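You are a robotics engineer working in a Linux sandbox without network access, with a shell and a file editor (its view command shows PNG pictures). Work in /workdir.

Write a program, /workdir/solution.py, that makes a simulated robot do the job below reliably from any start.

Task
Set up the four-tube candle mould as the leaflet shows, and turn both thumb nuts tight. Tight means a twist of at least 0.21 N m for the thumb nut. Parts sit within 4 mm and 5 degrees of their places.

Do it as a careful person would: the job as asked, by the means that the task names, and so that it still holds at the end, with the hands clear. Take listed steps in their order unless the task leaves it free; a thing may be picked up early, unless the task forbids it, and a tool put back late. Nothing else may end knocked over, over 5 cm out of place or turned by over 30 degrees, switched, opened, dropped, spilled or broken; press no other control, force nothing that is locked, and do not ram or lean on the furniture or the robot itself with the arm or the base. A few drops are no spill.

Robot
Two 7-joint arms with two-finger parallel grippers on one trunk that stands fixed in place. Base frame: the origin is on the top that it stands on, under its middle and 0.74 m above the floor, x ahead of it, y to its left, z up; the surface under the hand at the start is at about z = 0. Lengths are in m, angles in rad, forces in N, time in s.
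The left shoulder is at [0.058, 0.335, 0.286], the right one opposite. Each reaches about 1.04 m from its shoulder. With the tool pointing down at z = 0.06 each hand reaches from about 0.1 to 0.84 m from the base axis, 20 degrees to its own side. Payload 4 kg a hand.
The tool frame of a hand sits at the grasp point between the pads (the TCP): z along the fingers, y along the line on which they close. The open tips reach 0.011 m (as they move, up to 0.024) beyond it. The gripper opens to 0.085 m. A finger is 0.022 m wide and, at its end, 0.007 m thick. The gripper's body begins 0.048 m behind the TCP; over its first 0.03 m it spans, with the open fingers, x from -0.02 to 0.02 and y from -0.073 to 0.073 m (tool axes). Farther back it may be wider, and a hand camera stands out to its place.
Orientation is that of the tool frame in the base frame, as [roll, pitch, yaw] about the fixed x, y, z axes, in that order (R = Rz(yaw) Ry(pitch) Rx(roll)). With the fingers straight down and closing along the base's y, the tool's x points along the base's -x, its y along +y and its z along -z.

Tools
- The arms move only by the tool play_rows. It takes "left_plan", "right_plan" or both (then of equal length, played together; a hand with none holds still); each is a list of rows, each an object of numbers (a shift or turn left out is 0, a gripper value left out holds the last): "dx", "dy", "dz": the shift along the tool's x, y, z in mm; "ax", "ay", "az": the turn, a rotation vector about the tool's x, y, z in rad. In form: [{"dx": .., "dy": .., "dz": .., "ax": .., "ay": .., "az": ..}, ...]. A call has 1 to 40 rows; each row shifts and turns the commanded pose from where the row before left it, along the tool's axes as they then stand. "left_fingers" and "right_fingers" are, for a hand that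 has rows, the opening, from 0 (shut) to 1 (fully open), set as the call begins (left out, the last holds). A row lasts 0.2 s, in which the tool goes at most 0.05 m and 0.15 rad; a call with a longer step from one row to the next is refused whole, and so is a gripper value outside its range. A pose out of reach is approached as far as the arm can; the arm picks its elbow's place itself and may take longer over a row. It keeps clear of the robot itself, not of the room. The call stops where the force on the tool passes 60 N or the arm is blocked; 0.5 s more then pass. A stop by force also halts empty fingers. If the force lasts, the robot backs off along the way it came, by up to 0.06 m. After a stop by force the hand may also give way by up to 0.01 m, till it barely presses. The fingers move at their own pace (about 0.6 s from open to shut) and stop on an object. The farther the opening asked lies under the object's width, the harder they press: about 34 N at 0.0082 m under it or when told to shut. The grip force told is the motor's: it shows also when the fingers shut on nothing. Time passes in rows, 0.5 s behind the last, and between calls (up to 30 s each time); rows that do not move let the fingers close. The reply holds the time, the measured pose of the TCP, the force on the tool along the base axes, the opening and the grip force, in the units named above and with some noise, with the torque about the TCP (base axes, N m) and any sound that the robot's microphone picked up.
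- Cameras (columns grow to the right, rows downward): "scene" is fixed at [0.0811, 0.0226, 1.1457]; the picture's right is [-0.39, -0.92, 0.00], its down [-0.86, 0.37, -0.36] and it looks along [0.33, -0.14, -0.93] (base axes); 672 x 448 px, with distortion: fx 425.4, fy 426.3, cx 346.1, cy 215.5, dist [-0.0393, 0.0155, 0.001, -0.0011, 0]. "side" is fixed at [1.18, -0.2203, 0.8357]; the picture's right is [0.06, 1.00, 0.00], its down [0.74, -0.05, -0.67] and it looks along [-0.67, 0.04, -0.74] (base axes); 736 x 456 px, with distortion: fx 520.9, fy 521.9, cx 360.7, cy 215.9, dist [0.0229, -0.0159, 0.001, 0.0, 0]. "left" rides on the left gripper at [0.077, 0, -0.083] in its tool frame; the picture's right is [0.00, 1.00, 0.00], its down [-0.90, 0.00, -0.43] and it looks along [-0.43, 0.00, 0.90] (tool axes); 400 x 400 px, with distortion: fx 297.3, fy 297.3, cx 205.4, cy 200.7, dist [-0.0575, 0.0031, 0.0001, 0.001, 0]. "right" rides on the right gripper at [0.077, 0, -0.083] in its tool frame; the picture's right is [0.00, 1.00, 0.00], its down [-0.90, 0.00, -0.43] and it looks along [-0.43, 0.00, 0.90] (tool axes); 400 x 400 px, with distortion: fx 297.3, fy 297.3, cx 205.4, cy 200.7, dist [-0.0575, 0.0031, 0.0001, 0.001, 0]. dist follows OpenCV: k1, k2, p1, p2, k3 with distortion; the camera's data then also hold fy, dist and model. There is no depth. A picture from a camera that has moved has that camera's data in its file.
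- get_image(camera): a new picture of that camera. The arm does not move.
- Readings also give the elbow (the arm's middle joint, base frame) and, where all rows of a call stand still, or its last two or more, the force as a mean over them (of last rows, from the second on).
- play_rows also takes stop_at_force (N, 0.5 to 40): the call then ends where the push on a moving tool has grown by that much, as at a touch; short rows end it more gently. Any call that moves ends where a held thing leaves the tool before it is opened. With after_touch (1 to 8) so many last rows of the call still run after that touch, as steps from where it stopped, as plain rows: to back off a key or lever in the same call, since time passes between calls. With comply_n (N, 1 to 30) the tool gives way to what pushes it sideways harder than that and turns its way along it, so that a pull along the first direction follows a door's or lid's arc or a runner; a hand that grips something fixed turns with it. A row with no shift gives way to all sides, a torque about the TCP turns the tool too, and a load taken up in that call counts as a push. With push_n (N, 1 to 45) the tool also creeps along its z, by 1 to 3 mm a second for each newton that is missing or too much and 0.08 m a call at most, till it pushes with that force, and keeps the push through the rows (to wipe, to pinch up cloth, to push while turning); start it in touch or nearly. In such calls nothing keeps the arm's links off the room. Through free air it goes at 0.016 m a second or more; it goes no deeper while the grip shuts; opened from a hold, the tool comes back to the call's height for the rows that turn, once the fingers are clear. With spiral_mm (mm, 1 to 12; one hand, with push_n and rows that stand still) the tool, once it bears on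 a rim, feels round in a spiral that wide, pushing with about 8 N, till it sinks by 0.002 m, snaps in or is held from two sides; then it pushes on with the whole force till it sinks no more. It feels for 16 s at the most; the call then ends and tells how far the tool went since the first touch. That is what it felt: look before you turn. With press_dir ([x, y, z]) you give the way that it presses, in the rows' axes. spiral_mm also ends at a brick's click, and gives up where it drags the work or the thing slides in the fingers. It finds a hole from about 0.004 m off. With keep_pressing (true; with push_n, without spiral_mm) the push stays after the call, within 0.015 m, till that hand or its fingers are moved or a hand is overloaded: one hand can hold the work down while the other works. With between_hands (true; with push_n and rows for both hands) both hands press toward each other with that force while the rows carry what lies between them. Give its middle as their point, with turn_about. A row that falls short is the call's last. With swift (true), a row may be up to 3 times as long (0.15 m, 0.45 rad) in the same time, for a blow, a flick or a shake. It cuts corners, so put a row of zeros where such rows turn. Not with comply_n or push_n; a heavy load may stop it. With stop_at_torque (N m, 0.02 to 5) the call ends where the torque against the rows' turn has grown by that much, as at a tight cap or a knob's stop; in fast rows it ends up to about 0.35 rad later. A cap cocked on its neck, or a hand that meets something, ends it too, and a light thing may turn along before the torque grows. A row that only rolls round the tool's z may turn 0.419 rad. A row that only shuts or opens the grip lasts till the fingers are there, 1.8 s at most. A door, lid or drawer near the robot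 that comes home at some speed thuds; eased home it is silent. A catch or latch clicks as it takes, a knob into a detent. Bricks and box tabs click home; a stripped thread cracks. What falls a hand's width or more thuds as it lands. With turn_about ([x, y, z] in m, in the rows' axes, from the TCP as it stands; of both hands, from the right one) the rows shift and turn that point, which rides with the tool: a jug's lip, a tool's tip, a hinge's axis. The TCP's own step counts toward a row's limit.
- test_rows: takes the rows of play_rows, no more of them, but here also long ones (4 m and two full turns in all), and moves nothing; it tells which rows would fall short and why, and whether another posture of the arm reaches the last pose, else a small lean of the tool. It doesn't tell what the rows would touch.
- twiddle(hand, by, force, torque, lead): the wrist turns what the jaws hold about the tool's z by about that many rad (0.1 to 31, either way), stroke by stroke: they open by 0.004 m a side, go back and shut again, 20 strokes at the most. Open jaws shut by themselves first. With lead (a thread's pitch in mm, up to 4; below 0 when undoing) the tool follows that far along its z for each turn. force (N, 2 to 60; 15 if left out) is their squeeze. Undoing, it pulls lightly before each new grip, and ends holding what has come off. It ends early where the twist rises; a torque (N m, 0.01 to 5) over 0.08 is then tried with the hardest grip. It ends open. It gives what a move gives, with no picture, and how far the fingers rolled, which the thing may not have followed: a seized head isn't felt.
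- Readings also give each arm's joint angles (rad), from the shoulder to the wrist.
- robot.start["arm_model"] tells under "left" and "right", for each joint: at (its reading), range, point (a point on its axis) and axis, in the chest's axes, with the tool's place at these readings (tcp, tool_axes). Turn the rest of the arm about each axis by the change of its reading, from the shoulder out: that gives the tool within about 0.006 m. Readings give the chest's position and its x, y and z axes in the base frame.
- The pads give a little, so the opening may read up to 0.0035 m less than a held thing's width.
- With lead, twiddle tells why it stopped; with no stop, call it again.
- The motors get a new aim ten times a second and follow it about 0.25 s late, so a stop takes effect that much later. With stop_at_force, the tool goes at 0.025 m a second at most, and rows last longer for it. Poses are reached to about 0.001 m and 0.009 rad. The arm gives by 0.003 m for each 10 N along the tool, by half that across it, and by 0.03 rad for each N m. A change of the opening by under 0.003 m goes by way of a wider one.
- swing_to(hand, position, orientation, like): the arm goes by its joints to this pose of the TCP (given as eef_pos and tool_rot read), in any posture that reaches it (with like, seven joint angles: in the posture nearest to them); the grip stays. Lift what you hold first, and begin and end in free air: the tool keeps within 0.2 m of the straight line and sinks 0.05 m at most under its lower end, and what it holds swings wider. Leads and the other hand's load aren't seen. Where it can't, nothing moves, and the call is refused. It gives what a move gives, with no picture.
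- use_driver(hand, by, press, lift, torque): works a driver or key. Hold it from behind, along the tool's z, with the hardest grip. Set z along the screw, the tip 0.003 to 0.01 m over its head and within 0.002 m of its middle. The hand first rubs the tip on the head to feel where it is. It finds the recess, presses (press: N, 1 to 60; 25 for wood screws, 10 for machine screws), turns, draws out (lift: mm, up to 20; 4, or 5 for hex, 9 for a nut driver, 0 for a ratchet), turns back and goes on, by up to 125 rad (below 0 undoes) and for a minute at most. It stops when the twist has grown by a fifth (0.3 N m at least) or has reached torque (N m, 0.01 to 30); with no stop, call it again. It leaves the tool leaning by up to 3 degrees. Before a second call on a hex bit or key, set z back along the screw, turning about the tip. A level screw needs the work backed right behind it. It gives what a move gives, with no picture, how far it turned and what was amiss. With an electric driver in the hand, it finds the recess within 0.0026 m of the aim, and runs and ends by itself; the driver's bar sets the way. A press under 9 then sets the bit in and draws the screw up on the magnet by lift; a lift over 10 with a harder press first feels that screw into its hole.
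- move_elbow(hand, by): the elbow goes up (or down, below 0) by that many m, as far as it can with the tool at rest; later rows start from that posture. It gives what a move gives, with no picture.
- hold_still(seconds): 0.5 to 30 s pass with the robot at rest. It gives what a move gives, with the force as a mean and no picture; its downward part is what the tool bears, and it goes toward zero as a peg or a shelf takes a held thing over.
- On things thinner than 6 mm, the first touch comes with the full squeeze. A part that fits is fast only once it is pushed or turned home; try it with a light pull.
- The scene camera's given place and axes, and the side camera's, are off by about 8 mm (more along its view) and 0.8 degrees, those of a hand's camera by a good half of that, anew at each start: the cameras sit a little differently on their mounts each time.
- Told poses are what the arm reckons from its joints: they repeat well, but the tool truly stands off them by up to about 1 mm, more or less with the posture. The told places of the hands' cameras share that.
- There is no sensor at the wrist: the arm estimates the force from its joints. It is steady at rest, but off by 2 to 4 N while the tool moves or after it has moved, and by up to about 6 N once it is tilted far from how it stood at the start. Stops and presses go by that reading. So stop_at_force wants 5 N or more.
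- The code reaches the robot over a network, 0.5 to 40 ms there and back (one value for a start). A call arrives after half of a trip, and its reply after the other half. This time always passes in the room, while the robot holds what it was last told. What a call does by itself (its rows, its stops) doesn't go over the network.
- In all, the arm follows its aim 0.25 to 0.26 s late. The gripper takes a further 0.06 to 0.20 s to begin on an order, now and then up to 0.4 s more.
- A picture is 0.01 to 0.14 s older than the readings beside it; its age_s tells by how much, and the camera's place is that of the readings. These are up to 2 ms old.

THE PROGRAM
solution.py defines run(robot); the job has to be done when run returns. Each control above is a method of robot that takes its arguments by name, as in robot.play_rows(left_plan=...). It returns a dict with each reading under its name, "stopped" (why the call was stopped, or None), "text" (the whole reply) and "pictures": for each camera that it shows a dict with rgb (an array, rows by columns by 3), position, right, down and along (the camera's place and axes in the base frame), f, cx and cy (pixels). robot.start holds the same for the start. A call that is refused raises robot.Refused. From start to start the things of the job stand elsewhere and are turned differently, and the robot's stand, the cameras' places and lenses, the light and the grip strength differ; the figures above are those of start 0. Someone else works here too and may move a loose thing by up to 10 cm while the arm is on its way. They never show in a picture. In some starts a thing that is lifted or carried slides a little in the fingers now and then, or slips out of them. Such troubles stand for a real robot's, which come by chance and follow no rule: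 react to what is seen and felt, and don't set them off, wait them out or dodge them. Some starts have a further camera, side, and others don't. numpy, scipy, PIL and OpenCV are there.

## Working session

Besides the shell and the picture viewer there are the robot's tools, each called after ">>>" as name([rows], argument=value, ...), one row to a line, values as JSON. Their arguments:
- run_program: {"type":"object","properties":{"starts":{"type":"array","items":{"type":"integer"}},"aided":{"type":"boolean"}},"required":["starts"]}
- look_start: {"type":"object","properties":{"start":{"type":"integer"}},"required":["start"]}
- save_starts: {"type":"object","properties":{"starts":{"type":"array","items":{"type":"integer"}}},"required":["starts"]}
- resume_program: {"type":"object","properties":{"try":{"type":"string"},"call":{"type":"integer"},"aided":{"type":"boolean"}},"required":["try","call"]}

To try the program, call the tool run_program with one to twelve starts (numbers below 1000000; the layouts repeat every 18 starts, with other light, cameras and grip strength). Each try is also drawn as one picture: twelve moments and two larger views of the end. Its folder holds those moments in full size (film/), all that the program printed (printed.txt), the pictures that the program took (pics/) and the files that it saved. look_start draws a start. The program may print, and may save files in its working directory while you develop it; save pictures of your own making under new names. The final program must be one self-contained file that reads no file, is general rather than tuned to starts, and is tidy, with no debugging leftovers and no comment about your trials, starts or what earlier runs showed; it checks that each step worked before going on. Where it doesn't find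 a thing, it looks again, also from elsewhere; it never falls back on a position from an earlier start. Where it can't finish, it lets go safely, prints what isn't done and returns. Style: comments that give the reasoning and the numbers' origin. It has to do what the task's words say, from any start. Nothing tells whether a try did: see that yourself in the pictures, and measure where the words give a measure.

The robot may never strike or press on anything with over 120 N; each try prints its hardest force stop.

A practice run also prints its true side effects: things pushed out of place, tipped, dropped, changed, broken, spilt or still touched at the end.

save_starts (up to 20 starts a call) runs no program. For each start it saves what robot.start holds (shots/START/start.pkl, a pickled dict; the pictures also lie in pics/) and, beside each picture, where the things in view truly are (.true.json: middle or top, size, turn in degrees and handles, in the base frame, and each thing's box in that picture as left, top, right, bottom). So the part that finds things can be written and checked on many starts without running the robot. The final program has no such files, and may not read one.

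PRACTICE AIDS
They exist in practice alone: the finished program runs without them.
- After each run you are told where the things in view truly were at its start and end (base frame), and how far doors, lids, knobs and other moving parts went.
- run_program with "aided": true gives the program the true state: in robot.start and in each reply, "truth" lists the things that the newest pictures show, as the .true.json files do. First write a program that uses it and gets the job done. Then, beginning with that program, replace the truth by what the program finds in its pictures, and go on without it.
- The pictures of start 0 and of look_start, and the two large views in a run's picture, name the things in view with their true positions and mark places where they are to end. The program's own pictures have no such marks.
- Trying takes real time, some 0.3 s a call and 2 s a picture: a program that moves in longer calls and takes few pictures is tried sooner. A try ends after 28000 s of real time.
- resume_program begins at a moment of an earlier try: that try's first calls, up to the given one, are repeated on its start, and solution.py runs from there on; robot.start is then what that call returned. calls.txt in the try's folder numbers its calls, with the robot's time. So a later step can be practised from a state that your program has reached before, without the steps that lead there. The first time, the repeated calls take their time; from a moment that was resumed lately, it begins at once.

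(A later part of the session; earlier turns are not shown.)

```bash
cd /workdir/dev; cat src/20_things.py
```

```text
HOLES = (-0.057, -0.019, 0.019, 0.057)
STUDS = (-0.118, 0.118)
BASE_TOP = 0.019
STUD_TOP = 0.164
BOARD = 0.009
PERCH = 0.023
CLEAR = 0.195
TALL = 0.29


class Thing:
    name, solids, length, round = "", [], 0.0, False
    least = 0.45

    def __init__(self, pose):
        self.pose = pose
        self.seat = self.origin = None

    def bodies(self):
        return [self.pose(solid) for solid in self.solids]

    def lowest(self):
        return min(body[:, 2].min() for body in self.bodies())

    def highest(self):
        return max(body[:, 2].max() for body in self.bodies())

    def middle(self):
        return self.pose(UP * self.length / 2)

    def marks(self, view, pose):
        return self.edges(view, pose)

    def refit(self, views, others, sideways, heights=(0.0, 0.0), tilt=0.0):
        if not views:
            return False
        solids = [body for other in others if other is not self for body in other.bodies()
                  if body[:, 2].max() > self.lowest() + 0.004]
        step = 1.8 * norm(self.middle() - views[0].camera.pos) / views[0].lens[0, 0]
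        shifts = box((-sideways, sideways), (-sideways, sideways), np.divide(heights, 2), step) * [1, 1, 2]
        ranges = np.array([sideways, sideways, heights[1] - heights[0]]) + 1e-6
        scores = support(views, self.marks, self.pose, solids, shifts) - 0.06 * ((shifts / ranges) ** 2).sum(1)
        yaw = 0.0 if self.round and self.pose.tilt < 0.3 else 0.05
        reaches = (5, 4, 3, 2, 1.5) if tilt or yaw else (1.5, 1.5, 1.0)
        pose = fit(views, self.edges, self.pose, [*ranges / 4, tilt, tilt, yaw], reaches, solids,
                   self.length / 2, shifts[scores.argmax()])
        self.score = support(views, self.marks, pose, solids)[0]
        seen = self.score > min(self.least, Thing.least)
        if seen:
            self.pose = pose
        return seen


def slabs(view, colour, z, length, width):
    return [pose for long, wide, area, pose in view.patches(colour, z)
            if abs(long - length) < 0.04 and abs(wide - width) < 0.03 and area > 0.5 * length * width]


class Base(Thing):
    name = "mould base"
    solids = [box((-0.14, 0.14), (-0.04, 0.04), (0, BASE_TOP), 0.0065)] + [drum(0.004, BASE_TOP, STUD_TOP, x) for x in STUDS]

    def marks(self, view, pose):
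        return [(view.outline(pose, self.solids[0]), "greener")]

    def edges(self, view, pose):
        return self.marks(view, pose) + [(circle(0.0053, BASE_TOP, x, 16), "darker") for x in HOLES]


class Part(Thing):
    round, reversible = True, False
    leans = (0.2, 0.3, 0.4, 0.5)
    under = -0.002
    sway = 0.0
    slide = 0.032
    high = 0.006
    play = 0.0013
    push = 7
    slim = True

    def tint(self, views):
        points = self.pose(self.solids[0] * [0.7, 0.7, 1])
        return min(1.0, 5 * max(view.sample(self.colour, view.project(points)).mean() for view in views))

    def fill(self, views):
        return np.median([view.sample(self.colour, view.project(self.spine())) for view in views], 0).mean()

    def spine(self):
        return self.pose(UP * np.linspace(0.008, self.length - 0.004, 20)[:, None])

    def sits(self, seat):
        offset = self.pose.pos - seat.pos
        return norm(offset[:2]) < 0.0035 and -0.012 < offset[2] < min(self.high, 0.006) and self.pose.tilt < 0.07

    def refit_held(self, view):
        held = self.pose
        if self.slide and self.refit([view], [], 0.0, (-self.slide, 0.002)) and norm(self.pose.pos - held.pos) < 0.002:
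            self.pose = held
        return self.refit([view], [], 0.003, tilt=self.sway)

    def excludes(self, other):
        near = np.linalg.norm(self.spine()[:, None] - other.spine(), axis=2) < 0.015
        return (near[:2, :2].any() or near.any(1).mean() > 0.4) and (type(other) is type(self) or not other.seat)

    def upright(self):
        return self.pose.tilt < 0.5

    def ways(self):
        if self.upright():
            for lean, spin in product(self.leans, self.spins()):
                yield self.pose, self.pose.rot @ attitude(spin, lean), self.grip, 5 * abs(lean - self.leans[0])
            return
        ends = [self.pose, self.pose @ Pose(UP * self.length, turn([np.pi, 0, 0]))][:1 + self.reversible]
        for pose, sense, lean, roll in product(ends, (1, -1), (0, 0.3, -0.3, 0.6, -0.6), self.spins()):
            rot = turn(pose.axis * roll) @ attitude(heading(pose.axis * sense), lean)
            if abs(rot[2, 1]) < 0.4 and rot[2, 2] < -0.7:
                for height in self.waists:
                    yield pose, rot, height, 6 * abs(rot[2, 1]) + 3 * abs(lean) + 30 * abs(height - self.waists[0])

    def grips(self):
        floor = self.lowest() - self.under
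        for pose, rot, height, dislike in self.ways():
            tool = Pose(pose(UP * height) - rot[:, 2] * PAD, rot)
            tips = min(tool(body)[:, 2].min() for gap in (self.width, self.opening) for body in fingers(gap))
            yield tool.shifted(UP * max(0.0, floor - tips)), pose, dislike

    def counter_grips(self, grip):
        hand = grip(np.vstack(halves(hand_boxes(self.width + 0.014), 0.008)))
        for side in (1, -1):
            rot = attitude(heading(grip.rot[:, 1] * side), self.leans[0])
            other = Pose(UP * self.grip - rot[:, 2] * PAD, rot)
            if clearance(other, self.width + 0.03, hand) > 0.005:
                yield other

    @classmethod
    def fallen(cls, survey):
        return []

    def spins(self):
        count = 16 if self.round else 2
        return np.arange(count) * 2 * np.pi / count


class Pin(Part):
    name, colour, length, width, opening = "wick pin", "brass", 0.144, 0.0032, 0.02
    seats = [Pose([x, 0, 0.009]) for x in HOLES]
    grip, waists, entry = 0.113, (0.05, 0.065, 0.08), 0.024
    slide, high = 0.0, 0.005
    plug = np.vstack([drum(0.0141, 0.010, 0.014), circle(0.0095, 0.026)])
    solids = [plug, drum(0.0016, 0.026, 0.144), drum(0.004, 0, 0.01)]

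    @property
    def least(self):
        return Thing.least if self.pose.tilt < 0.15 else 0.35

    def edges(self, view, pose):
        if pose.tilt < 0.15:
            return [(view.outline(pose, self.plug), "any")]
        names = ("brassier", "thinner") if norm(view.camera.pos - pose.pos) > 0.22 else ("any", "any")
        return [(view.outline(pose, solid), name) for solid, name in zip(self.solids, names)]

    @staticmethod
    def ridges(views, plug, axes):
        contrasts = []
        for view in views:
            pixels = view.project(plug + axes[:, None] * np.linspace(0.03, 0.12, 15)[:, None])
            across = unit(pixels[:, -1:] - pixels[:, :1])[..., ::-1] * [-2.5, 2.5]
            left, right = [view.sample("any", pixels) - view.sample("any", pixels + side) for side in (across, -across)]
            contrast = np.sqrt(np.clip((left * right).sum(2), 0, 0.3 ** 2))
            contrasts.append((contrast * view.shows(pixels)).mean(1))
        return np.prod(contrasts, 0) ** (1 / len(views))

    @classmethod
    def guesses(cls, survey):
        height = np.linspace(1, -0.35, 8000)
        azimuth = np.arange(len(height)) * np.pi * (3 - np.sqrt(5))
        axes = np.column_stack([*(np.sqrt(1 - height ** 2) * [np.cos(azimuth), np.sin(azimuth)]), height])
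        for spot in survey.spots(survey.ring(survey.plans("brass", 0.024).mean(0), 0, 0.013), 0.22):
            plug = survey.middle_of("brass", at(spot, 0.024), 0.02)
            contrast = cls.ridges(survey.views, plug, axes)
            axis = axes[contrast.argmax()]
            if axis[2] > 0.99 or contrast.max() < max(0.1, 1.5 * contrast[height > 0.998].max()):
                axis = UP
            yield Pose(plug - axis * 0.016, onto(UP, axis))


class Tube(Part):
    name, colour, length, width, opening = "tube", "grey", 0.12, 0.027, 0.044
    seats = [Pose([x, 0, 0.023]) for x in HOLES]
    grip, waists, entry = 0.091, (0.05, 0.032, 0.015), 0.045
    solids = [drum(0.0135, 0, 0.12)]
    reversible, play = True, 0.003

    def tint(self, views):
        return super().tint(views) if self.pose.tilt < 0.6 else self.fill(views)

    def edges(self, view, pose):
        if pose.tilt > 0.6:
            return [(view.outline(pose, self.solids[0] * [0.8, 0.8, 1] + pose.rot[2] * 0.005), "hue")]
        if unit(view.camera.pos - pose(UP * 0.12)) @ pose.axis < 0.55:
            return [(view.outline(pose, self.solids[0]), "any")]
        return [(circle(0.012, 0.12), "darker")]

    @classmethod
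    def guesses(cls, survey, level=BOARD / 2):
        mouths = [survey.ring(plan, 0.012, 0.0145) - survey.ring(plan, 0.005, 0.0105)
                  for plan in survey.plans("lighter", 0.12 + level)]
        return [Pose(at(spot, level)) for spot in survey.spots(np.min(mouths, 0), 0.5)]

    @classmethod
    def fallen(cls, survey):
        return chain(cls.guesses(survey, PERCH), survey.bars("greyer", 0.011, 0.12))


class Spacer(Part):
    name, colour, length, width, opening = "spacer sleeve", "black", 0.117, 0.019, 0.038
    seats = [Pose([x, 0, BASE_TOP]) for x in STUDS]
    grip, waists, entry = 0.091, (0.05, 0.032, 0.015), STUD_TOP + 0.008
    solids = [drum(0.0095, 0, 0.117)]
    leans = (0.2, 0.0, 0.35, -0.2, 0.5)
    reversible, sway, play, high, least = True, 0.02, 0.002, 0.012, 0.5
    tint = Part.fill

    def edges(self, view, pose):
        bore = [(circle(0.0052, 0.117), "darker")] if norm(view.camera.pos - pose(UP * 0.2)) < 0.08 else []
        return [(view.outline(pose, self.solids[0]), "darker")] + bore

    @classmethod
    def guesses(cls, survey, level=BOARD / 2):
        column = np.min([survey.plans("black", level + z) for z in (0.02, 0.06, 0.105)], (0, 1))
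        return [Pose(at(spot, level)) for spot in survey.spots(survey.ring(column, 0, 0.008), 0.5)]

    @classmethod
    def fallen(cls, survey):
        return chain(cls.guesses(survey, PERCH), survey.bars("black", 0.0095, 0.117))


class Plate(Part):
    name, colour, length, width, opening = "top plate", "red", 0.018, 0.052, 0.072
    seats = [Pose([0, 0, 0.136])]
    grip, waists, entry = 0.0, (), STUD_TOP + 0.01
    solids = [box((-0.135, 0.135), (-0.026, 0.026), (0, 0.006), 0.01),
              box((-0.08, 0.08), (-0.026, 0.026), (0.006, 0.018), 0.012)]
    leans = (0.0, 0.15, -0.15, 0.3, -0.3)
    round, slim, under, high, slide, play, push = False, False, 0.004, 0.0035, 0.012, 0.001, 12

    def edges(self, view, pose):
        eye = pose.inverse()(view.camera.pos)
        edges = []
        for x in HOLES:
            rim = circle(0.0148, 0, x)
            rim[:, 2] = 0.006 * (((eye - rim) * (rim - [x, 0, 0]))[:, :2].sum(1) > 0)
            edges.append((rim, "unred"))
        slab = view.outline(pose, self.solids[0])
        slab = np.roll(slab, -abs(slab[:, 0]).argmin(), 0)
        ends = [slab[slab[:, 0] * side > 0.095] for side in (1, -1)]
        return edges + [(end, "redder") for end in ends if len(end) > 2]

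    @classmethod
    def guesses(cls, survey):
        for view in survey.views:
            yield from (pose.shifted(-UP * 0.006) for pose in slabs(view, "red", 0.025, 0.27, 0.052))


class Nut(Part):
    name, colour, length, width, opening = "thumb nut", "brass", 0.015, 0.03, 0.046
    seats = [Pose([x, 0, 0.1495]) for x in STUDS]
    grip, waists, entry = 0.010, (0.010,), STUD_TOP + 0.008
    solids = [np.vstack([drum(0.0146, 0.005, 0.015), circle(0.009, 0)])]
    leans = (0.0, -0.2, 0.2, -0.35, 0.35, -0.5, 0.5, -0.65)
    slim, slide, turned = False, 0.012, 0.0

    def edges(self, view, pose):
        eye = pose.inverse()(view.camera.pos)
        raised, between_pads = pose.pos[2] > 0.1, norm(eye) < 0.14
        edges = [(view.outline(pose, self.solids[0]), "brassier" if raised and not between_pads else "any")]
        if unit(eye)[2] > 0.3 and (between_pads or not raised):
            edges.append((circle(0.0044, 0.015), "unyellow" if raised else "darker"))
        if unit(eye)[2] < -0.3:
            edges.append((circle(0.0044, 0)[::-1], "darker"))
        return edges

    @classmethod
    def guesses(cls, survey):
        for spot in survey.spots(survey.ring(survey.plans("brass", 0.016).mean(0), 0.006, 0.014), 0.22):
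            yield Pose(at(spot, BOARD / 2))

    def faces_agree(self, views):
        for z, side in ((0.0, -1), (0.015, 1)):
            total, count = sum((view.agreement(self.pose(circle(0.009, z)), "any", np.zeros((1, 3)), 0)[:, 0]
                                for view in views if side * unit(self.pose.inverse()(view.camera.pos))[2] > 0.3), np.zeros(2))
            if count > 20 and (total / count > 0.16) != (side < 0):
                return False
        return True

    @staticmethod
    def attitudes(middle):
        rings = [circle(np.sin(tilt), np.cos(tilt), n=count) for tilt, count in ((0.6, 5), (np.pi / 2, 8), (2.5, 5))]
        for axis in np.vstack([UP, *rings, [0.001, 0, -1]]):
            yield Pose(middle - axis * 0.009, onto(UP, axis))

    @classmethod
    def fallen(cls, survey):
        for z in (0.016, 0.15):
            for spot in survey.spots(survey.ring(survey.plans("brass", z).min(0), 0, 0.014), 0.15):
                yield from cls.attitudes(survey.middle_of("brass", at(spot, z), 0.022))


class Peg(Thing):
    solids = [drum(0.012, 0, 0.014)]
```

```bash
cd /workdir/dev; cat src/30_arm.py
```

```text
FULL_GAP = 0.085
PAD = 0.015


def hand_boxes(gap):
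    tip, y = np.interp(gap, [0, 0.025, 0.051, FULL_GAP], [0.024, 0.0234, 0.0202, 0.011]), gap / 2
    return np.array([[(-0.011, 0.011), (y, y + 0.008), (tip - 0.06, tip)],
                     [(-0.011, 0.011), (y, y + 0.015), (tip - 0.06, tip - 0.017)],
                     [(-0.02, 0.018), (y, y + 0.045), (-0.075, tip - 0.047)],
                     [(-0.025, 0.025), (0, 0.073), (-0.08, -0.046)],
                     [(0.02, 0.105), (0, 0.035), (-0.13, -0.066)],
                     [(-0.052, 0.052), (0, 0.06), (-0.36, -0.078)]])


def halves(boxes, step=1.0):
    return [box(*sides, step) * [1, mirror, 1] for sides in boxes for mirror in (1, -1)]


def fingers(gap):
    return halves(hand_boxes(gap)[:3])


PAD_EDGES = [(np.linspace(*ends, 8) * [1, side, 1])[::side] for side in (1, -1) for ends in (
    ((0.011, 0.0443, -0.013), (0.011, 0.0443, 0.009)),
    ((0.008, 0.04275, 0.0113), (-0.008, 0.04275, 0.0113)),
    ((-0.011, 0.04275, 0.009), (-0.011, 0.04275, -0.013)))]
HAND_BULK = np.vstack(halves(hand_boxes(FULL_GAP)[3:] + [-0.015, 0.015], 0.04))


def clearance(tool, gap, cloud):
    local = tool.inverse()(cloud)
    local[:, 1] = abs(local[:, 1])
    local = local[(abs(local[:, 0] - 0.025) < 0.09) & (local[:, 1] < 0.1) & (local[:, 2] < 0.035)][:, None]
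    boxes = hand_boxes(gap)
    outside = np.maximum(np.maximum(boxes[..., 0] - local, local - boxes[..., 1]), 0)
    return np.linalg.norm(outside, axis=2).min(initial=0.01)


class Arm:
    NEAR, FAR = 0.255, 0.712

    def __init__(self, robot, name, space):
        self.robot, self.name, self.space = robot, name, space
        model = robot.start["arm_model"][name]
        chest = Pose(robot.start["chest position"], np.array(robot.start["chest axes"]).T)
        self.zero, self.limits = np.array(model["at"]), np.array(model["range"])
        self.points, self.axes = chest(model["point"]), np.array(model["axis"]) @ chest.rot.T
        self.home = chest @ Pose(model["tcp"], np.array(model["tool_axes"]).T)
        stretched, points, axes = self.forward(np.zeros(7))
        self.stretched, self.sense = stretched.rot, np.sign(axes.sum(1))
        self.shoulder = at(points[0], points[1][2])
        self.upper, self.fore = norm(points[3] - points[1]), norm(points[5] - points[3])
        self.hand = norm(stretched.pos - points[5])
        self.mount = np.zeros(6)
        self.part, self.hold = None, None
        self.failed = []
        self.read(robot.start)
        self.aim = self.tool
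        self.lens = self.tool.inverse() @ View(robot.start["pictures"][name]).told

    def forward(self, q):
        moved, points, axes = Pose(np.zeros(3)), [], []
        for axis, point, angle in zip(self.axes, self.points, q - self.zero):
            points.append(moved(point))
            axes.append(moved.rot @ axis)
            step = turn(axis * angle)
            moved = moved @ Pose(point - step @ point, step)
        return moved @ self.home, np.array(points), np.array(axes)

    def wrist(self, tool):
        return tool.pos - self.hand * tool.axis - self.shoulder

    def reaches(self, tool):
        return self.NEAR - 0.001 < norm(self.wrist(tool)) < self.FAR + 0.001

    def within_reach(self, tool):
        wrist = self.wrist(tool)
        radius = norm(wrist[:2])
        least, most = [np.sqrt(max(span ** 2 - wrist[2] ** 2, 0.01)) for span in (self.NEAR, self.FAR)]
        return tool.shifted(unit(at(wrist, 0)) * (np.clip(radius, least, most) - radius))

    def inverse(self, tool):
        wrist = self.wrist(tool)
        span = norm(wrist)
        cos = (span ** 2 - self.upper ** 2 - self.fore ** 2) / (2 * self.upper * self.fore)
        if abs(cos) > 0.97:
            return None
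        bend = np.arccos(cos)
        lift = np.arccos(wrist[2] / span) - np.arcsin(self.fore * np.sin(bend) / span)
        swivel = np.interp(heading(wrist), [0.0, 0.8], [0.5, -0.3]) if self.name == "right" else 0.0
        q = np.array([heading(wrist), lift, -swivel, bend, 0, 0, 0]) * self.sense
        free = [0, 1, 3]
        for _ in range(5):
            straight, points, axes = self.forward(q)
            miss = self.shoulder + wrist - points[5]
            if norm(miss) < 0.001:
                break
            jacobian = np.cross(axes[free], points[5] - points[free]).T
            q[free] += np.clip(np.linalg.lstsq(jacobian, miss, rcond=1e-3)[0], -0.4, 0.4)
        else:
            return None
        rest = self.stretched @ straight.rot.T @ tool.rot @ self.stretched.T
        a, b = np.arctan2(rest[1, 2], rest[0, 2]), np.arccos(np.clip(rest[2, 2], -1, 1))
        c = np.arctan2(rest[2, 1], -rest[2, 0])
        if abs(a) > 2.0:
            a, b, c = wrap(a + np.pi), -b, wrap(c + np.pi)
        q[4:] = np.array([a, b, c]) * self.sense[4:]
        return q if ((q > self.limits[:, 0] + 0.04) & (q < self.limits[:, 1] - 0.04)).all() else None

    def strain(self, tool):
        q = self.inverse(tool) if self.reaches(tool) else None
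        if q is None or max(abs(q[4]), abs(q[6])) > 2.75:
            return np.inf
        cost = 0.2 * q[6] ** 2 + 0.2 * q[4] ** 2
        bulk = tool(HAND_BULK)
        for column, top in ((self.shoulder, 0.3), (self.shoulder * [1, -1, 1], 0.6)):
            room = np.linalg.norm(bulk[bulk[:, 2] < top, :2] - column[:2], axis=1).min(initial=1.0)
            cost += (max(0.0, 0.11 - room) / 0.02) ** 2
        cost += 3 * sum(apart(tool.pos, other.pos) < 0.05 and norm(tool.rot - other.rot) < 0.5 for other in self.failed)
        if self.name == "right":
            cost += 20 * max(0.0, -0.2 - q[0]) + 20 * max(0.0, 0.15 - q[1])
        else:
            cost += (max(0.0, -0.15 - tool(-UP * self.hand)[1]) / 0.02) ** 2
        return cost

    def vantage(self, target, distance, twist=0.0, side=0.0, out=0.0):
        bearing = heading(target - self.shoulder)
        options = []
        for slant in np.linspace(-0.7, 0.7, 15):
            tip = turn(about_z(bearing) @ [side, -slant, 0])
            rot = tip @ attitude(bearing + twist, 0.35)
            tool = Pose(target + tip[:, 2] * distance - rot @ self.lens.pos, rot)
            tool = tool.shifted(tip[:, 2] * max(0.0, TALL - tool.pos[2]) / tip[2, 2])
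            cramped = 20 * max(0.0, 0.25 - norm(self.wrist(tool)[:2]))
            options.append((self.strain(tool) + cramped + 5 * (slant - out) ** 2, tool, slant))
        return min(options, key=lambda option: option[0])

    def vantages(self, target):
        first, last = [self.vantage(target, 0.44, side=side) for side in (-0.24, 0.24)]
        others = [self.vantage(target, 0.44, out=first[2] + change) for change in (-0.4, 0.4)]
        return first, min(others, key=lambda option: option[0] - 5 * abs(option[2] - first[2])), last

    def read(self, reply):
        rot = Rotation.from_euler("xyz", reply[self.name + "_tool_rot"]).as_matrix()
        self.tool = Pose(reply[self.name + "_eef_pos"], rot)
        self.q = np.array(reply[self.name + "_joint angles"])
        self.gap = reply[self.name + "_finger_gap"]

    def command(self, control, aim, **arguments):
        try:
            reply = getattr(self.robot, control)(**arguments)
        except self.robot.Refused as refusal:
            raise Refusal(f"the {self.name} arm refused a move ({refusal})") from refusal
        self.read(reply)
        self.aim = self.tool if reply["stopped"] or aim is None else aim
        if self.part:
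            self.part.pose = self.tool @ self.hold
            if self.gap < max(0.0015, self.part.width - 0.0045) or self.gap > self.part.width + 0.004:
                name, self.part = self.part.name, None
                raise Trouble(f"the {name} is not between the fingers")
        return reply

    def follow(self, path, step=0.03, still=0, gap=None, **options):
        rows, aim = [], self.aim
        for target in path:
            shift, spin = target.pos - aim.pos, turn_of(aim.rot.T @ target.rot)
            count = int(np.ceil(max(norm(shift) / step, norm(spin) / 0.12, 1)))
            for i in range(count):
                local = shift @ aim.rot @ turn(spin * i / count) * 1000
                rows.append(dict(zip(("dx", "dy", "dz", "ax", "ay", "az"), (np.append(local, spin) / count).tolist())))
            aim = target
        options[self.name + "_plan"] = rows + [{"dz": 0.0}] * still
        if gap is not None:
            options[self.name + "_fingers"] = float(np.clip(gap / FULL_GAP, 0, 1))
        return self.command("play_rows", None if "push_n" in options else aim, **options)["stopped"]

    def move(self, path, **options):
        stopped = self.follow(path, **options)
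        if stopped:
            raise Trouble(f"the {self.name} arm was stopped ({stopped})")

    def feel(self, tool, force=7):
        return self.follow([tool], step=0.005, stop_at_force=force)

    def set_gap(self, gap):
        self.follow([], still=3, gap=gap)

    def plumb(self, tool, **options):
        count = int(abs(tool.pos[2] - self.aim.pos[2]) / 0.027) + 2
        self.move([self.within_reach(tool.at_height(z))
                   for z in np.linspace(self.aim.pos[2], tool.pos[2], count)], **options)

    def above(self, tool, level=CLEAR):
        bodies = halves(hand_boxes(0.0))
        if self.part:
            bodies += [self.hold(solid) for solid in self.part.solids]
        lowest = min(tool(body)[:, 2].min() for body in bodies)
        return tool.shifted(UP * max(0.0, level - lowest, 0.36 - tool(-UP * self.hand)[2]))

    def rise(self, level=CLEAR):
        top = self.above(self.aim, level)
        if top.pos[2] > self.aim.pos[2] + 0.003:
            self.plumb(top)

    def swing(self, tool, like=None, halvings=2):
        like = self.inverse(tool) if like is None else like
        if like is None:
            raise Trouble(f"a pose is out of the {self.name} arm's reach")
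        try:
            stopped = self.command("swing_to", tool, hand=self.name, position=tool.pos.tolist(), like=like.tolist(),
                                   orientation=Rotation.from_matrix(tool.rot).as_euler("xyz").tolist())["stopped"]
        except Refusal:
            if not halvings:
                self.failed.append(tool)
                raise
            half = (self.q + like) / 2
            between = Pose((self.aim.pos + tool.pos) / 2, self.forward(half)[0].rot)
            self.swing(self.within_reach(self.above(between, TALL)), half, halvings - 1)
            return self.swing(tool, like, halvings - 1)
        if stopped:
            raise Trouble(f"the {self.name} arm was stopped ({stopped})")

    def travel(self, tool):
        lane = np.linspace(at(self.aim.pos, 0), at(tool.pos, 0), 12)[:, None] + circle(0.04, CLEAR, n=8)
        level = TALL if self.space.doubt(lane.reshape(-1, 3)) else CLEAR
        self.rise(level)
        self.swing(self.within_reach(self.above(tool, level)))
        if self.aim.pos[2] > self.above(tool).pos[2] + 0.003:
            self.plumb(self.above(tool))

    def park(self):
        bearing, radius = (-0.22, 0.53) if self.name == "right" else (0.7, 0.34)
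        rest = Pose(at(self.shoulder, 0.36) + about_z(bearing)[:, 0] * radius, attitude(bearing))
        if norm(rest.pos - self.tool.pos) < 0.01:
            return
        if self.q[1] * self.sense[1] < 0 and abs(self.q[2]) > 1.0:
            spin = self.q[0] * self.sense[0]
            between = np.array([spin, 0, wrap(bearing - spin), 1.55, 0, 1.59, self.q[6] * self.sense[6]]) * self.sense
            self.swing(self.forward(between)[0], between)
        self.travel(rest)

    def look(self):
        view = View(self.robot.get_image(camera=self.name)["pictures"][self.name])
        view.tool, view.told = self.tool, self.tool @ self.lens
        view.remount(self.mount)
        view.covered = view.shadow([self.tool(body) for body in fingers(self.gap)])
        return view

    def take(self, part, grip):
        self.set_gap(0.0)
        miss = self.tool.inverse()((part.pose @ grip).pos)
        self.part, self.hold = part, Pose(miss * [1, 0, 1]) @ grip.inverse()
        self.follow([], still=1)

    def release(self):
        self.part = None
        self.set_gap(self.gap + 0.014)
```

```bash
cd /workdir/dev; sed -n 1,270p src/40_job.py
```

```text
STEPS = (Pin, Tube, Spacer, Plate, Nut)
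AHEAD = (0.47, 0.0)
MEETING = np.array([0.42, 0.0, 0.41])
BACK = Pose(-UP * 0.1)
PITCH = 0.00125
RUN = 38.0
HOPS = np.vstack([np.zeros((2, 3)), circle(1, 0, n=6), circle(2, 0, n=10)])


class Job:
    def __init__(self, robot):
        self.robot = robot
        self.space = Space()
        self.arms = [Arm(robot, name, self.space) for name in ("left", "right")]
        self.base = None
        self.parts, self.pegs = [], []
        self.leads, self.letdowns = [], []
        self.ground = None
        self.tight = set()

    def things(self):
        return [self.base] + self.parts + self.pegs

    def vacant(self, kind):
        return [seat for seat in kind.seats if all(part.seat is not seat for part in self.parts)]

    def other(self, arm):
        return self.arms[arm is self.arms[0]]

    def use(self, arm):
        if arm is not self.arm:
            self.arm.park()
            self.arm = arm
        return arm

    def overview(self):
        for arm in self.arms[::-1]:
            arm.park()
        cameras = [name for name in ("scene", "side") if name in self.robot.start["pictures"]]
        views = [View(self.robot.get_image(camera=name)["pictures"][name]) for name in cameras]
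        for view in views:
            self.space.carve(view)
        return views

    def in_range(self, place):
        return place[0] > 0.05 and apart(place, AHEAD) < 0.55

    def table_places(self):
        cells = self.space.cells[::12, ::12, 0][self.space.free[::12, ::12, 0]]
        return sorted(filter(self.in_range, cells), key=lambda cell: apart(cell, AHEAD))

    def view_from(self, arm, tool):
        self.use(arm).travel(tool)
        if arm.gap < 0.08:
            arm.set_gap(FULL_GAP)
        view = arm.look()
        self.space.carve(view)
        return view

    def views_of(self, place):
        options = {arm: arm.vantages(at(place, 0.02)) for arm in self.arms}
        costs = {arm: sum(cost for cost, _, _ in options[arm]) + 1.5 * (arm is not self.arm) for arm in self.arms}
        arm = min(costs, key=costs.get)
        try:
            return [self.view_from(arm, tool) for _, tool, _ in options[arm] if costs[arm] < 15]
        except Trouble:
            return []

    def spot_base(self):
        for place in [None] + self.table_places():
            for view in self.overview() if place is None else self.views_of(place):
                for pose in slabs(view, "green", 0.015, 0.28, 0.08):
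                    if self.in_range(pose.pos):
                        return pose.at_height(0)
        raise Trouble("the mould base is nowhere to be seen")

    def calibrate(self, arm):
        arm.mount, views = np.zeros(6), []
        for distance, twist, side, out, aside in ((0.45, 0, 0, 0, 0), (0.37, 1.4, 0.2, 0, 0.07),
                                                  (0.36, 0, -0.2, -0.35, -0.09), (0.37, -1.4, 0, 0, 0),
                                                  (0.35, 0, 0, 0.2, 0.09)):
            across = about_z(heading(self.base.pose.pos - arm.shoulder) + twist)[:, 1]
            target = self.base.pose(UP * BASE_TOP) + across * aside
            views.append(self.view_from(arm, arm.vantage(target, distance, twist, side, out)[1]))
            if len(views) == 1:
                self.base.pose = (slabs(views[0], "green", 0.017, 0.28, 0.08) or [self.spot_base()])[0].at_height(0)
        studs = self.base.bodies()[1:]
        pose = fit(views, self.base.edges, self.base.pose, [0.01, 0.01, 0.0005, 0, 0, 0.05] + [0.005] * 3 + [0.01] * 3,
                   (18, 14, 10, 7, 5, 3, 2, 1.5), studs, mount=arm.mount)
        if support(views, self.base.edges, pose, studs)[0] < 0.7:
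            raise Trouble(f"the {arm.name} hand's pictures of the base do not agree")
        self.base.pose = pose.at_height(0)

    def place_base(self, pose):
        self.base.pose = pose
        for part in self.parts:
            if part.seat:
                part.pose = pose @ part.seat

    def track_base(self, views):
        known = self.base.pose
        seen = (pose for view in views for pose in slabs(view, "green", 0.017, 0.28, 0.08))
        for guess in chain([known], seen):
            self.place_base(Pose(at(guess.pos, 0), about_z(wrap(guess.yaw - known.yaw, np.pi)) @ known.rot))
            found = self.base.refit(views, self.parts, 0.003 if guess is known else 0.012)
            self.place_base(self.base.pose if found else known)
            if found:
                return True
        return False

    def survey(self, place):
        views = self.views_of(place)
        if not views:
            return
        if apart(place, self.base.pose.pos) < 0.2:
            self.track_base(views)
        survey = self.ground = Survey(views, place)
        self.parts = [part for part in self.parts if part.seat or not survey.covers(part.middle())]
        wanted = [kind for kind in STEPS if self.vacant(kind)]
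        guesses = [kind(self.base.pose @ seat) for kind in wanted[:1] for seat in self.vacant(kind)]
        guesses += [kind(pose) for kind in wanted for pose in kind.guesses(survey)]
        guesses += [kind(pose) for kind in wanted[:1] for pose in kind.fallen(survey)]
        seen = [part for part in guesses if survey.covers(part.middle()) and self.confirm(part, views)]
        for part in sorted(seen, key=lambda part: (isinstance(part, Pin), -part.score)):
            if not any(part.excludes(other) for other in self.parts):
                self.parts.append(part)
                part.seat = next((seat for seat in self.vacant(type(part)) if part.sits(self.base.pose @ seat)), None)

    def confirm(self, part, views):
        others = [other for other in self.parts if apart(other.middle(), part.middle()) > 0.02]
        if not part.refit(views, others, 0.006, (-0.01, 0.009), 0.2 * (part.pose.tilt > 0.1)):
            return False
        doubt = self.space.doubt(part.middle() + circle(0.03, 0, n=8))
        part.score *= part.tint(views)
        sunk = max(0.0, -part.lowest())
        part.pose = part.pose.shifted(UP * sunk)
        return (doubt < 0.7 and part.score > part.least + 0.3 * doubt and sunk < 0.006 + 0.006 * (part.pose.tilt > 0.5)
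                and part.lowest() < (STUD_TOP + 0.01 if self.on_base(part.middle()) else 0.035))

    def on_base(self, point):
        x, y, _ = abs(self.base.pose.inverse()(point))
        return x < 0.15 and y < 0.05

    def hints(self, views):
        places, around = [], circle(0.03, 0.02, n=8)
        for colour, least, most in (("blue", 0.15, 0.36), ("red", 0.035, 0.32), ("brass", 0.015, 0.07)):
            spots = [pose.pos for view in views for length, width, area, pose in view.patches(colour, 0.015)
                     if least < width and length < most and area > 0.4 * length * width]
            for spot in sorted(filter(self.in_range, spots), key=lambda spot: apart(spot, self.arm.shoulder)):
                if self.space.doubt(spot + around) < 0.4 and all(apart(spot, place) > 0.17 for place in places):
                    places.append(spot)
        return places

    def search(self):
        while self.leads:
            yield self.leads.pop(0)
        yield from self.hints(self.overview())
        yield self.base.pose.pos
        yield from self.table_places()

    def find(self, kind):
        def rank(part):
            failures = sum(apart(part.middle(), place) < 0.02 for place in self.letdowns)
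            return failures // 2, not self.on_base(part.middle()), not part.upright(), apart(part.pose.pos, self.base.pose.pos)

        places = self.search()
        while self.vacant(kind):
            best = min((part for part in self.parts if isinstance(part, kind) and not part.seat), key=rank, default=None)
            place = None if best and not rank(best)[0] else next(places, None)
            if place is None:
                return best
            self.survey(place)

    def effort(self, arm, tool, gap, cloud):
        if not (arm.reaches(tool) and arm.reaches(tool.shifted(UP * 0.035))):
            return np.inf
        bulk = tool(HAND_BULK)
        room = clearance(tool, gap, cloud) if bulk[:, 2].min() > -0.005 else 0.0
        if room < 0.001:
            return np.inf
        strain = max(arm.strain(tool), arm.strain(arm.within_reach(tool.at_height(0.32))))
        return strain + (max(0.0, 0.007 - room) / 0.002) ** 2 + 200 * self.space.doubt(bulk)

    def cloud(self, part):
        return np.vstack([body for thing in self.things() if thing is not part for body in thing.bodies()])

    def plan_put(self, arm, part, grip, goals):
        options, cloud = [(np.inf, None)], self.cloud(part)
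        for place, spin in product(goals, part.spins()):
            goal = place @ Pose(np.zeros(3), about_z(spin))
            tool = goal @ grip
            top = tool.shifted(UP * (CLEAR + 0.005 - goal.pos[2]))
            if (goal.tilt < 0.1 or not spin) and (arm.reaches(top) or not self.on_base(goal.pos)):
                options.append((self.effort(arm, tool, part.width + 0.014, cloud), goal))
        return min(options, key=lambda option: option[0])

    def picks(self, part):
        around, picks = np.vstack([self.cloud(part)] + part.bodies()), []
        for (tool, pose, dislike), arm in product(part.grips(), self.arms):
            top = tool.shifted(UP * (CLEAR - part.pose.pos[2]))
            cost = self.effort(arm, tool, part.opening, around) + 30 * apart(arm.within_reach(top).pos, top.pos)
            picks.append((cost + dislike + 0.5 * (arm is not self.arm), arm, tool, pose))
        return sorted((pick for pick in picks if pick[0] < 40), key=lambda pick: pick[0])

    def plan(self, part, place):
        least, best, tried = np.inf, None, set()
        for cost, arm, tool, pose in self.picks(part):
            grip = pose.inverse() @ tool
            key = (arm, *np.round([grip.rot[2, 0] * 20, grip.rot[2, 2] * 20, grip.pos[2] * 100]))
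            if cost < least and key not in tried:
                tried.add(key)
                putter, last = (arm, grip) if part.upright() else (self.other(arm), next(part.counter_grips(grip), None))
                cost += min(self.plan_put(putter, part, last, [place])[0], 40) if last else np.inf
                if cost < least:
                    least, best = cost, (arm, pose, grip)
        if not best:
            raise Trouble(f"the {part.name} cannot be taken as it lies")
        return best

    def examine(self, nut):
        picks, views = self.picks(nut), []
        for _, arm, tool, _ in picks:
            tool = tool.shifted(UP * 0.035)
            fresh = all(norm((tool @ arm.lens).pos - view.camera.pos) > 0.1 for view in views)
            if arm is picks[0][1] and fresh and len(views) < 3:
                self.use(arm).travel(tool)
                arm.set_gap(nut.opening)
                arm.plumb(tool)
                views.append(arm.look())
        rivals = [Nut(pose) for pose in chain([nut.pose], nut.attitudes(nut.pose(UP * 0.009)))]
        for rival in rivals:
            rival.least = 0.3
        rivals = [rival for rival in rivals if self.confirm(rival, views) and rival.faces_agree(views)]
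        if not rivals:
            raise Trouble("it is not clear how the thumb nut lies")
        nut.pose = max(rivals, key=lambda rival: rival.score).pose

    def fetch(self, arm, part, grip):
        self.use(arm).travel(part.pose @ grip)
        arm.set_gap(part.opening)
        for _ in range(2):
            known = part.pose
            seen = part.refit([arm.look()], [other for other in self.parts if not other.seat], 0.005)
            part.pose = part.pose.shifted(known.axis * (known.axis @ (known.pos - part.pose.pos)))
            tool = part.pose @ grip
            tips = min(tool(body)[:, 2].min() for body in fingers(part.opening))
            arm.plumb(tool.shifted(UP * (part.highest() + 0.012 - tips)))
        if not seen:
            raise Trouble(f"the {part.name} is not where it was seen")
        if arm.feel(tool):
            if arm.tool.pos[2] > tool.pos[2] + 0.008:
                raise Trouble(f"the fingers met something over the {part.name}")
            arm.move([arm.aim.shifted(UP * 0.002)])
        if part.pose.tilt < 0.1 and part.length > 0.1 and 0.005 < part.lowest() < 0.015 and not self.on_base(part.middle()):
            self.pegs.append(Peg(Pose(at(part.pose.pos, BOARD))))
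        part.origin = part.pose
        arm.take(part, grip)
        arm.plumb(arm.aim.shifted(UP * 0.025), step=0.008)
        arm.rise()

    def check_hold(self, view):
        arm, part = self.arm, self.arm.part
        seen = part.refit_held(view)
        arm.hold = arm.tool.inverse() @ part.pose
        return seen

    def take_aim(self):
```

```bash
cd /workdir/dev; sed -n 270,505p src/40_job.py
```

```text
    def take_aim(self):
        view = self.arm.look()
        if self.arm.part.slim and not self.track_base([view]):
            raise Trouble("the base is not where it was seen")
        return self.check_hold(view)

    def insert(self, arm, part, seat):
        def over(height, aside=0.0):
            return (self.base.pose @ seat.shifted(aside)).at_height(height) @ arm.hold.inverse()

        if isinstance(part, Pin):
            sides = [np.array([0, y, 0]) for y in (-0.007, 0.007)]
            aside = max(sides, key=lambda side: clearance(over(BASE_TOP, side), part.width, self.cloud(part)))
            arm.travel(over(CLEAR, aside))
            self.track_base([arm.look()])
            arm.move([over(CLEAR, aside)])
            if not arm.feel(over(0.005, aside)):
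                raise Trouble("the wick pin does not meet the base")
            arm.hold = arm.tool.inverse() @ part.pose.at_height(BASE_TOP)
            arm.move([over(part.entry, aside)])
        else:
            self.check_hold(arm.look())
            arm.travel(over(CLEAR))
            self.take_aim()
            arm.move([over(part.pose.pos[2])])
            if arm.feel(over(part.entry)):
                arm.move([arm.aim.shifted(UP * 0.008)])
        for tries, aside in enumerate(HOPS * part.play):
            if tries in (0, 1, 8) and not self.take_aim() and tries == 8:
                raise Trouble(f"the {part.name} is not seen in the hand")
            arm.move([over((arm.aim @ arm.hold).pos[2], aside)])
            if not arm.feel(over(seat.pos[2] - part.high - 0.008, aside), part.push):
                raise Trouble(f"the {part.name} meets nothing at its place")
            if part.pose.pos[2] < seat.pos[2] + part.high:
                return
            arm.move([arm.aim.shifted(UP * 0.008)])
        raise Trouble(f"the {part.name} does not go into its place")

    def inspect(self, part, seat):
        views = self.views_of(self.base.pose(seat.pos / 2))
        self.track_base(views)
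        part.pose = self.base.pose @ seat
        if not (self.confirm(part, views) and part.sits(self.base.pose @ seat)):
            raise Trouble(f"the {part.name} does not sit in its place")

    def install(self, part, seat):
        if isinstance(part, Nut):
            self.examine(part)
        arm, part.pose, grip = self.plan(part, self.base.pose @ seat)
        arm.failed.append(part.pose @ grip)
        self.fetch(arm, part, grip)
        arm.failed.pop()
        if not part.upright():
            self.hand_over(part)
        arm = self.arm
        cost, goal = self.plan_put(arm, part, arm.hold.inverse(), [self.base.pose @ seat])
        if cost > 40:
            raise Trouble(f"the {part.name} cannot be put in as it is held")
        self.insert(arm, part, self.base.pose.inverse() @ goal)
        arm.release()
        arm.plumb(arm.above(arm.aim), step=0.015)
        self.inspect(part, seat)
        part.seat = seat

    def set_down(self, goal):
        arm, part = self.arm, self.arm.part
        arm.travel(goal @ arm.hold.inverse())
        self.check_hold(arm.look())
        tool = goal @ arm.hold.inverse()
        arm.plumb(tool.shifted(UP * 0.06))
        arm.feel(tool.shifted(-UP * 0.012))
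        arm.release()
        arm.plumb(arm.above(arm.aim), step=0.015)

    def rests(self, part):
        for radius in (0.14,) if isinstance(part, Plate) else (0.09, 0.06, 0.035):
            yield [Pose(spot) for spot in self.ground.clearings(radius) if self.in_range(spot)]
        yield [part.origin]

    def plan_meeting(self, giver, taker):
        options = []
        for grip in giver.part.counter_grips(giver.hold.inverse()):
            for rot in Rotation.random(600, random_state=0).as_matrix():
                tools = {giver: Pose(MEETING, rot), taker: Pose(MEETING, rot) @ giver.hold @ grip}
                inward = min(-tool.axis[1] * np.sign(arm.shoulder[1]) for arm, tool in tools.items())
                if inward > 0.3 and min(tool(HAND_BULK)[:, 2].min() for tool in tools.values()) > TALL:
                    strain = sum(max(arm.strain(tool), arm.strain(tool @ BACK)) for arm, tool in tools.items())
                    options.append((strain - 4 * inward, tools, grip))
        if not options:
            raise Trouble(f"the {giver.part.name} cannot be passed on as it is held")
        return min(options, key=lambda option: option[0])[1:]

    def hand_over(self, part):
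        giver, taker = self.arm, self.other(self.arm)
        tools, grip = self.plan_meeting(giver, taker)
        giver.rise(TALL)
        giver.swing(tools[giver])
        taker.set_gap(part.width + 0.03)
        try:
            taker.swing(tools[taker] @ BACK)
            if taker.feel(tools[taker]):
                raise Trouble(f"the second hand met something before the {part.name}")
            taker.take(part, grip)
            self.arm = taker
        finally:
            idle = self.other(self.arm)
            idle.release()
            if norm(idle.tool.pos - tools[idle].pos) < 0.09:
                idle.move([tools[idle] @ BACK], step=0.01)
            idle.park()

    def let_go(self):
        arm, part = self.arm, self.arm.part
        if part:
            options = [self.plan_put(arm, part, arm.hold.inverse(), goals) for goals in self.rests(part)]
            for goal in [goal for cost, goal in options if cost < 20]:
                with suppress(Trouble):
                    if arm.part:
                        self.set_down(goal)
        with suppress(Trouble):
            if arm.part:
                arm.feel(arm.aim.shifted(-UP * min(part.lowest() + 0.005, 0.19)))
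        arm.release()
        arm.rise()

    def forget(self, part):
        self.parts = [other for other in self.parts if other is not part]

    def recover(self, part, trouble):
        print(f"Looking again: {trouble}.")
        self.let_go()
        self.forget(part)
        self.survey(part.middle())
        if apart(part.middle(), self.base.pose.pos) > 0.2:
            self.survey(self.base.pose.pos)

    def fit_all(self, kind):
        self.letdowns = []
        for _ in range(len(kind.seats) + 5):
            part = self.find(kind)
            if not self.vacant(kind):
                return
            if part is None:
                raise Trouble(f"no {kind.name} is to be seen")
            self.letdowns.append(part.middle())
            try:
                seat = min(self.vacant(kind), key=lambda seat: apart(self.base.pose(seat.pos), part.pose.pos)
                           * (1 if self.on_base(part.middle()) else -1))
                self.install(part, seat)
            except Trouble as trouble:
                self.recover(part, trouble)
        if self.vacant(kind):
            raise Trouble(f"too many attempts at a {kind.name}")

    def plan_turning(self, nut):
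        def cost(option):
            arm, azimuth = option
            sweep = [Pose(nut.pose(UP * 0.02), attitude(azimuth - angle)) for angle in np.linspace(0, np.pi, 7)]
            doubt = max(self.space.doubt(tool(HAND_BULK)) for tool in sweep)
            stretch = max(0.0, norm(arm.wrist(sweep[0])) - 0.67)
            first, last = arm.inverse(sweep[0]), arm.inverse(sweep[-1])
            if first is None or last is None or (last[6] - first[6]) * arm.sense[6] < 0:
                return np.inf
            return arm.strain(sweep[3]) + 200 * doubt + 100 * stretch + 2 * (arm.name == "right")

        return min(((arm, azimuth) for arm in self.arms for azimuth in nut.spins()), key=cost)

    def screw(self, nut):
        self.inspect(nut, nut.seat)
        arm, azimuth = self.plan_turning(nut)
        self.use(arm).travel(Pose(nut.pose.pos, attitude(azimuth)))
        arm.set_gap(0.043)
        nut.refit([arm.look()], [], 0.002)
        tool = Pose(nut.pose(UP * 0.0255), attitude(azimuth))
        arm.plumb(tool.shifted(UP * 0.02))
        if arm.feel(tool) and arm.tool.pos[2] > tool.pos[2] + 0.006:
            raise Trouble("the fingers met something over the thumb nut")
        reply = arm.command("twiddle", None, hand=arm.name, by=float(np.clip(RUN + 2 - nut.turned, 3, 15)),
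                            lead=PITCH * 1000, torque=float(np.interp(nut.turned - RUN, [5, 14], [0.31, 0.24])))
        nut.turned += reply["fingers rolled"]
        firm = "torque asked" in (reply["stopped"] or "")
        if firm and nut.turned < RUN / 2 and nut.pose.pos[2] > nut.seat.pos[2] - 0.003:
            arm.command("twiddle", None, hand=arm.name, by=-max(nut.turned, 1.0), lead=-PITCH * 1000, torque=0.4)
            raise Trouble("the thumb nut binds before it is down")
        arm.plumb(arm.above(arm.aim), step=0.015)
        return firm

    def tighten(self, seat):
        self.tight.discard(seat)
        for _ in range(8):
            self.fit_all(Nut)
            nut = next(part for part in self.parts if part.seat is seat)
            try:
                if self.screw(nut):
                    return self.tight.add(seat)
            except Trouble as trouble:
                self.recover(nut, trouble)
        raise Trouble("a thumb nut does not come tight")

    def work(self):
        self.base = Base(persist(self.spot_base))
        views = self.overview()
        for arm in self.arms:
            persist(self.calibrate, arm)
        self.leads = self.hints(views)
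        for kind in STEPS:
            persist(self.fit_all, kind)
        for seat in Nut.seats * 2:
            persist(self.tighten, seat)

    def undone(self):
        missing = [f"{len(self.vacant(kind))} x {kind.name} not in place" for kind in STEPS if self.vacant(kind)]
        loose = len(Nut.seats) - len(self.tight)
        return missing + [f"{loose} x thumb nut not tight"] * bool(loose)


def persist(step, *arguments):
    try:
        return step(*arguments)
    except Trouble as trouble:
        print(f"Trying once more: {trouble}.")
        return step(*arguments)


def run(robot):
    job = Job(robot)
    try:
        job.work()
    except Trouble as trouble:
        print(f"Stopped: {trouble}.")
        with suppress(Trouble):
            job.let_go()
    with suppress(Trouble):
        job.arm.park()
    undone = job.undone()
    print(f"Not done: {', '.join(undone)}." if undone else "The mould is set up and both thumb nuts are tight.")
```

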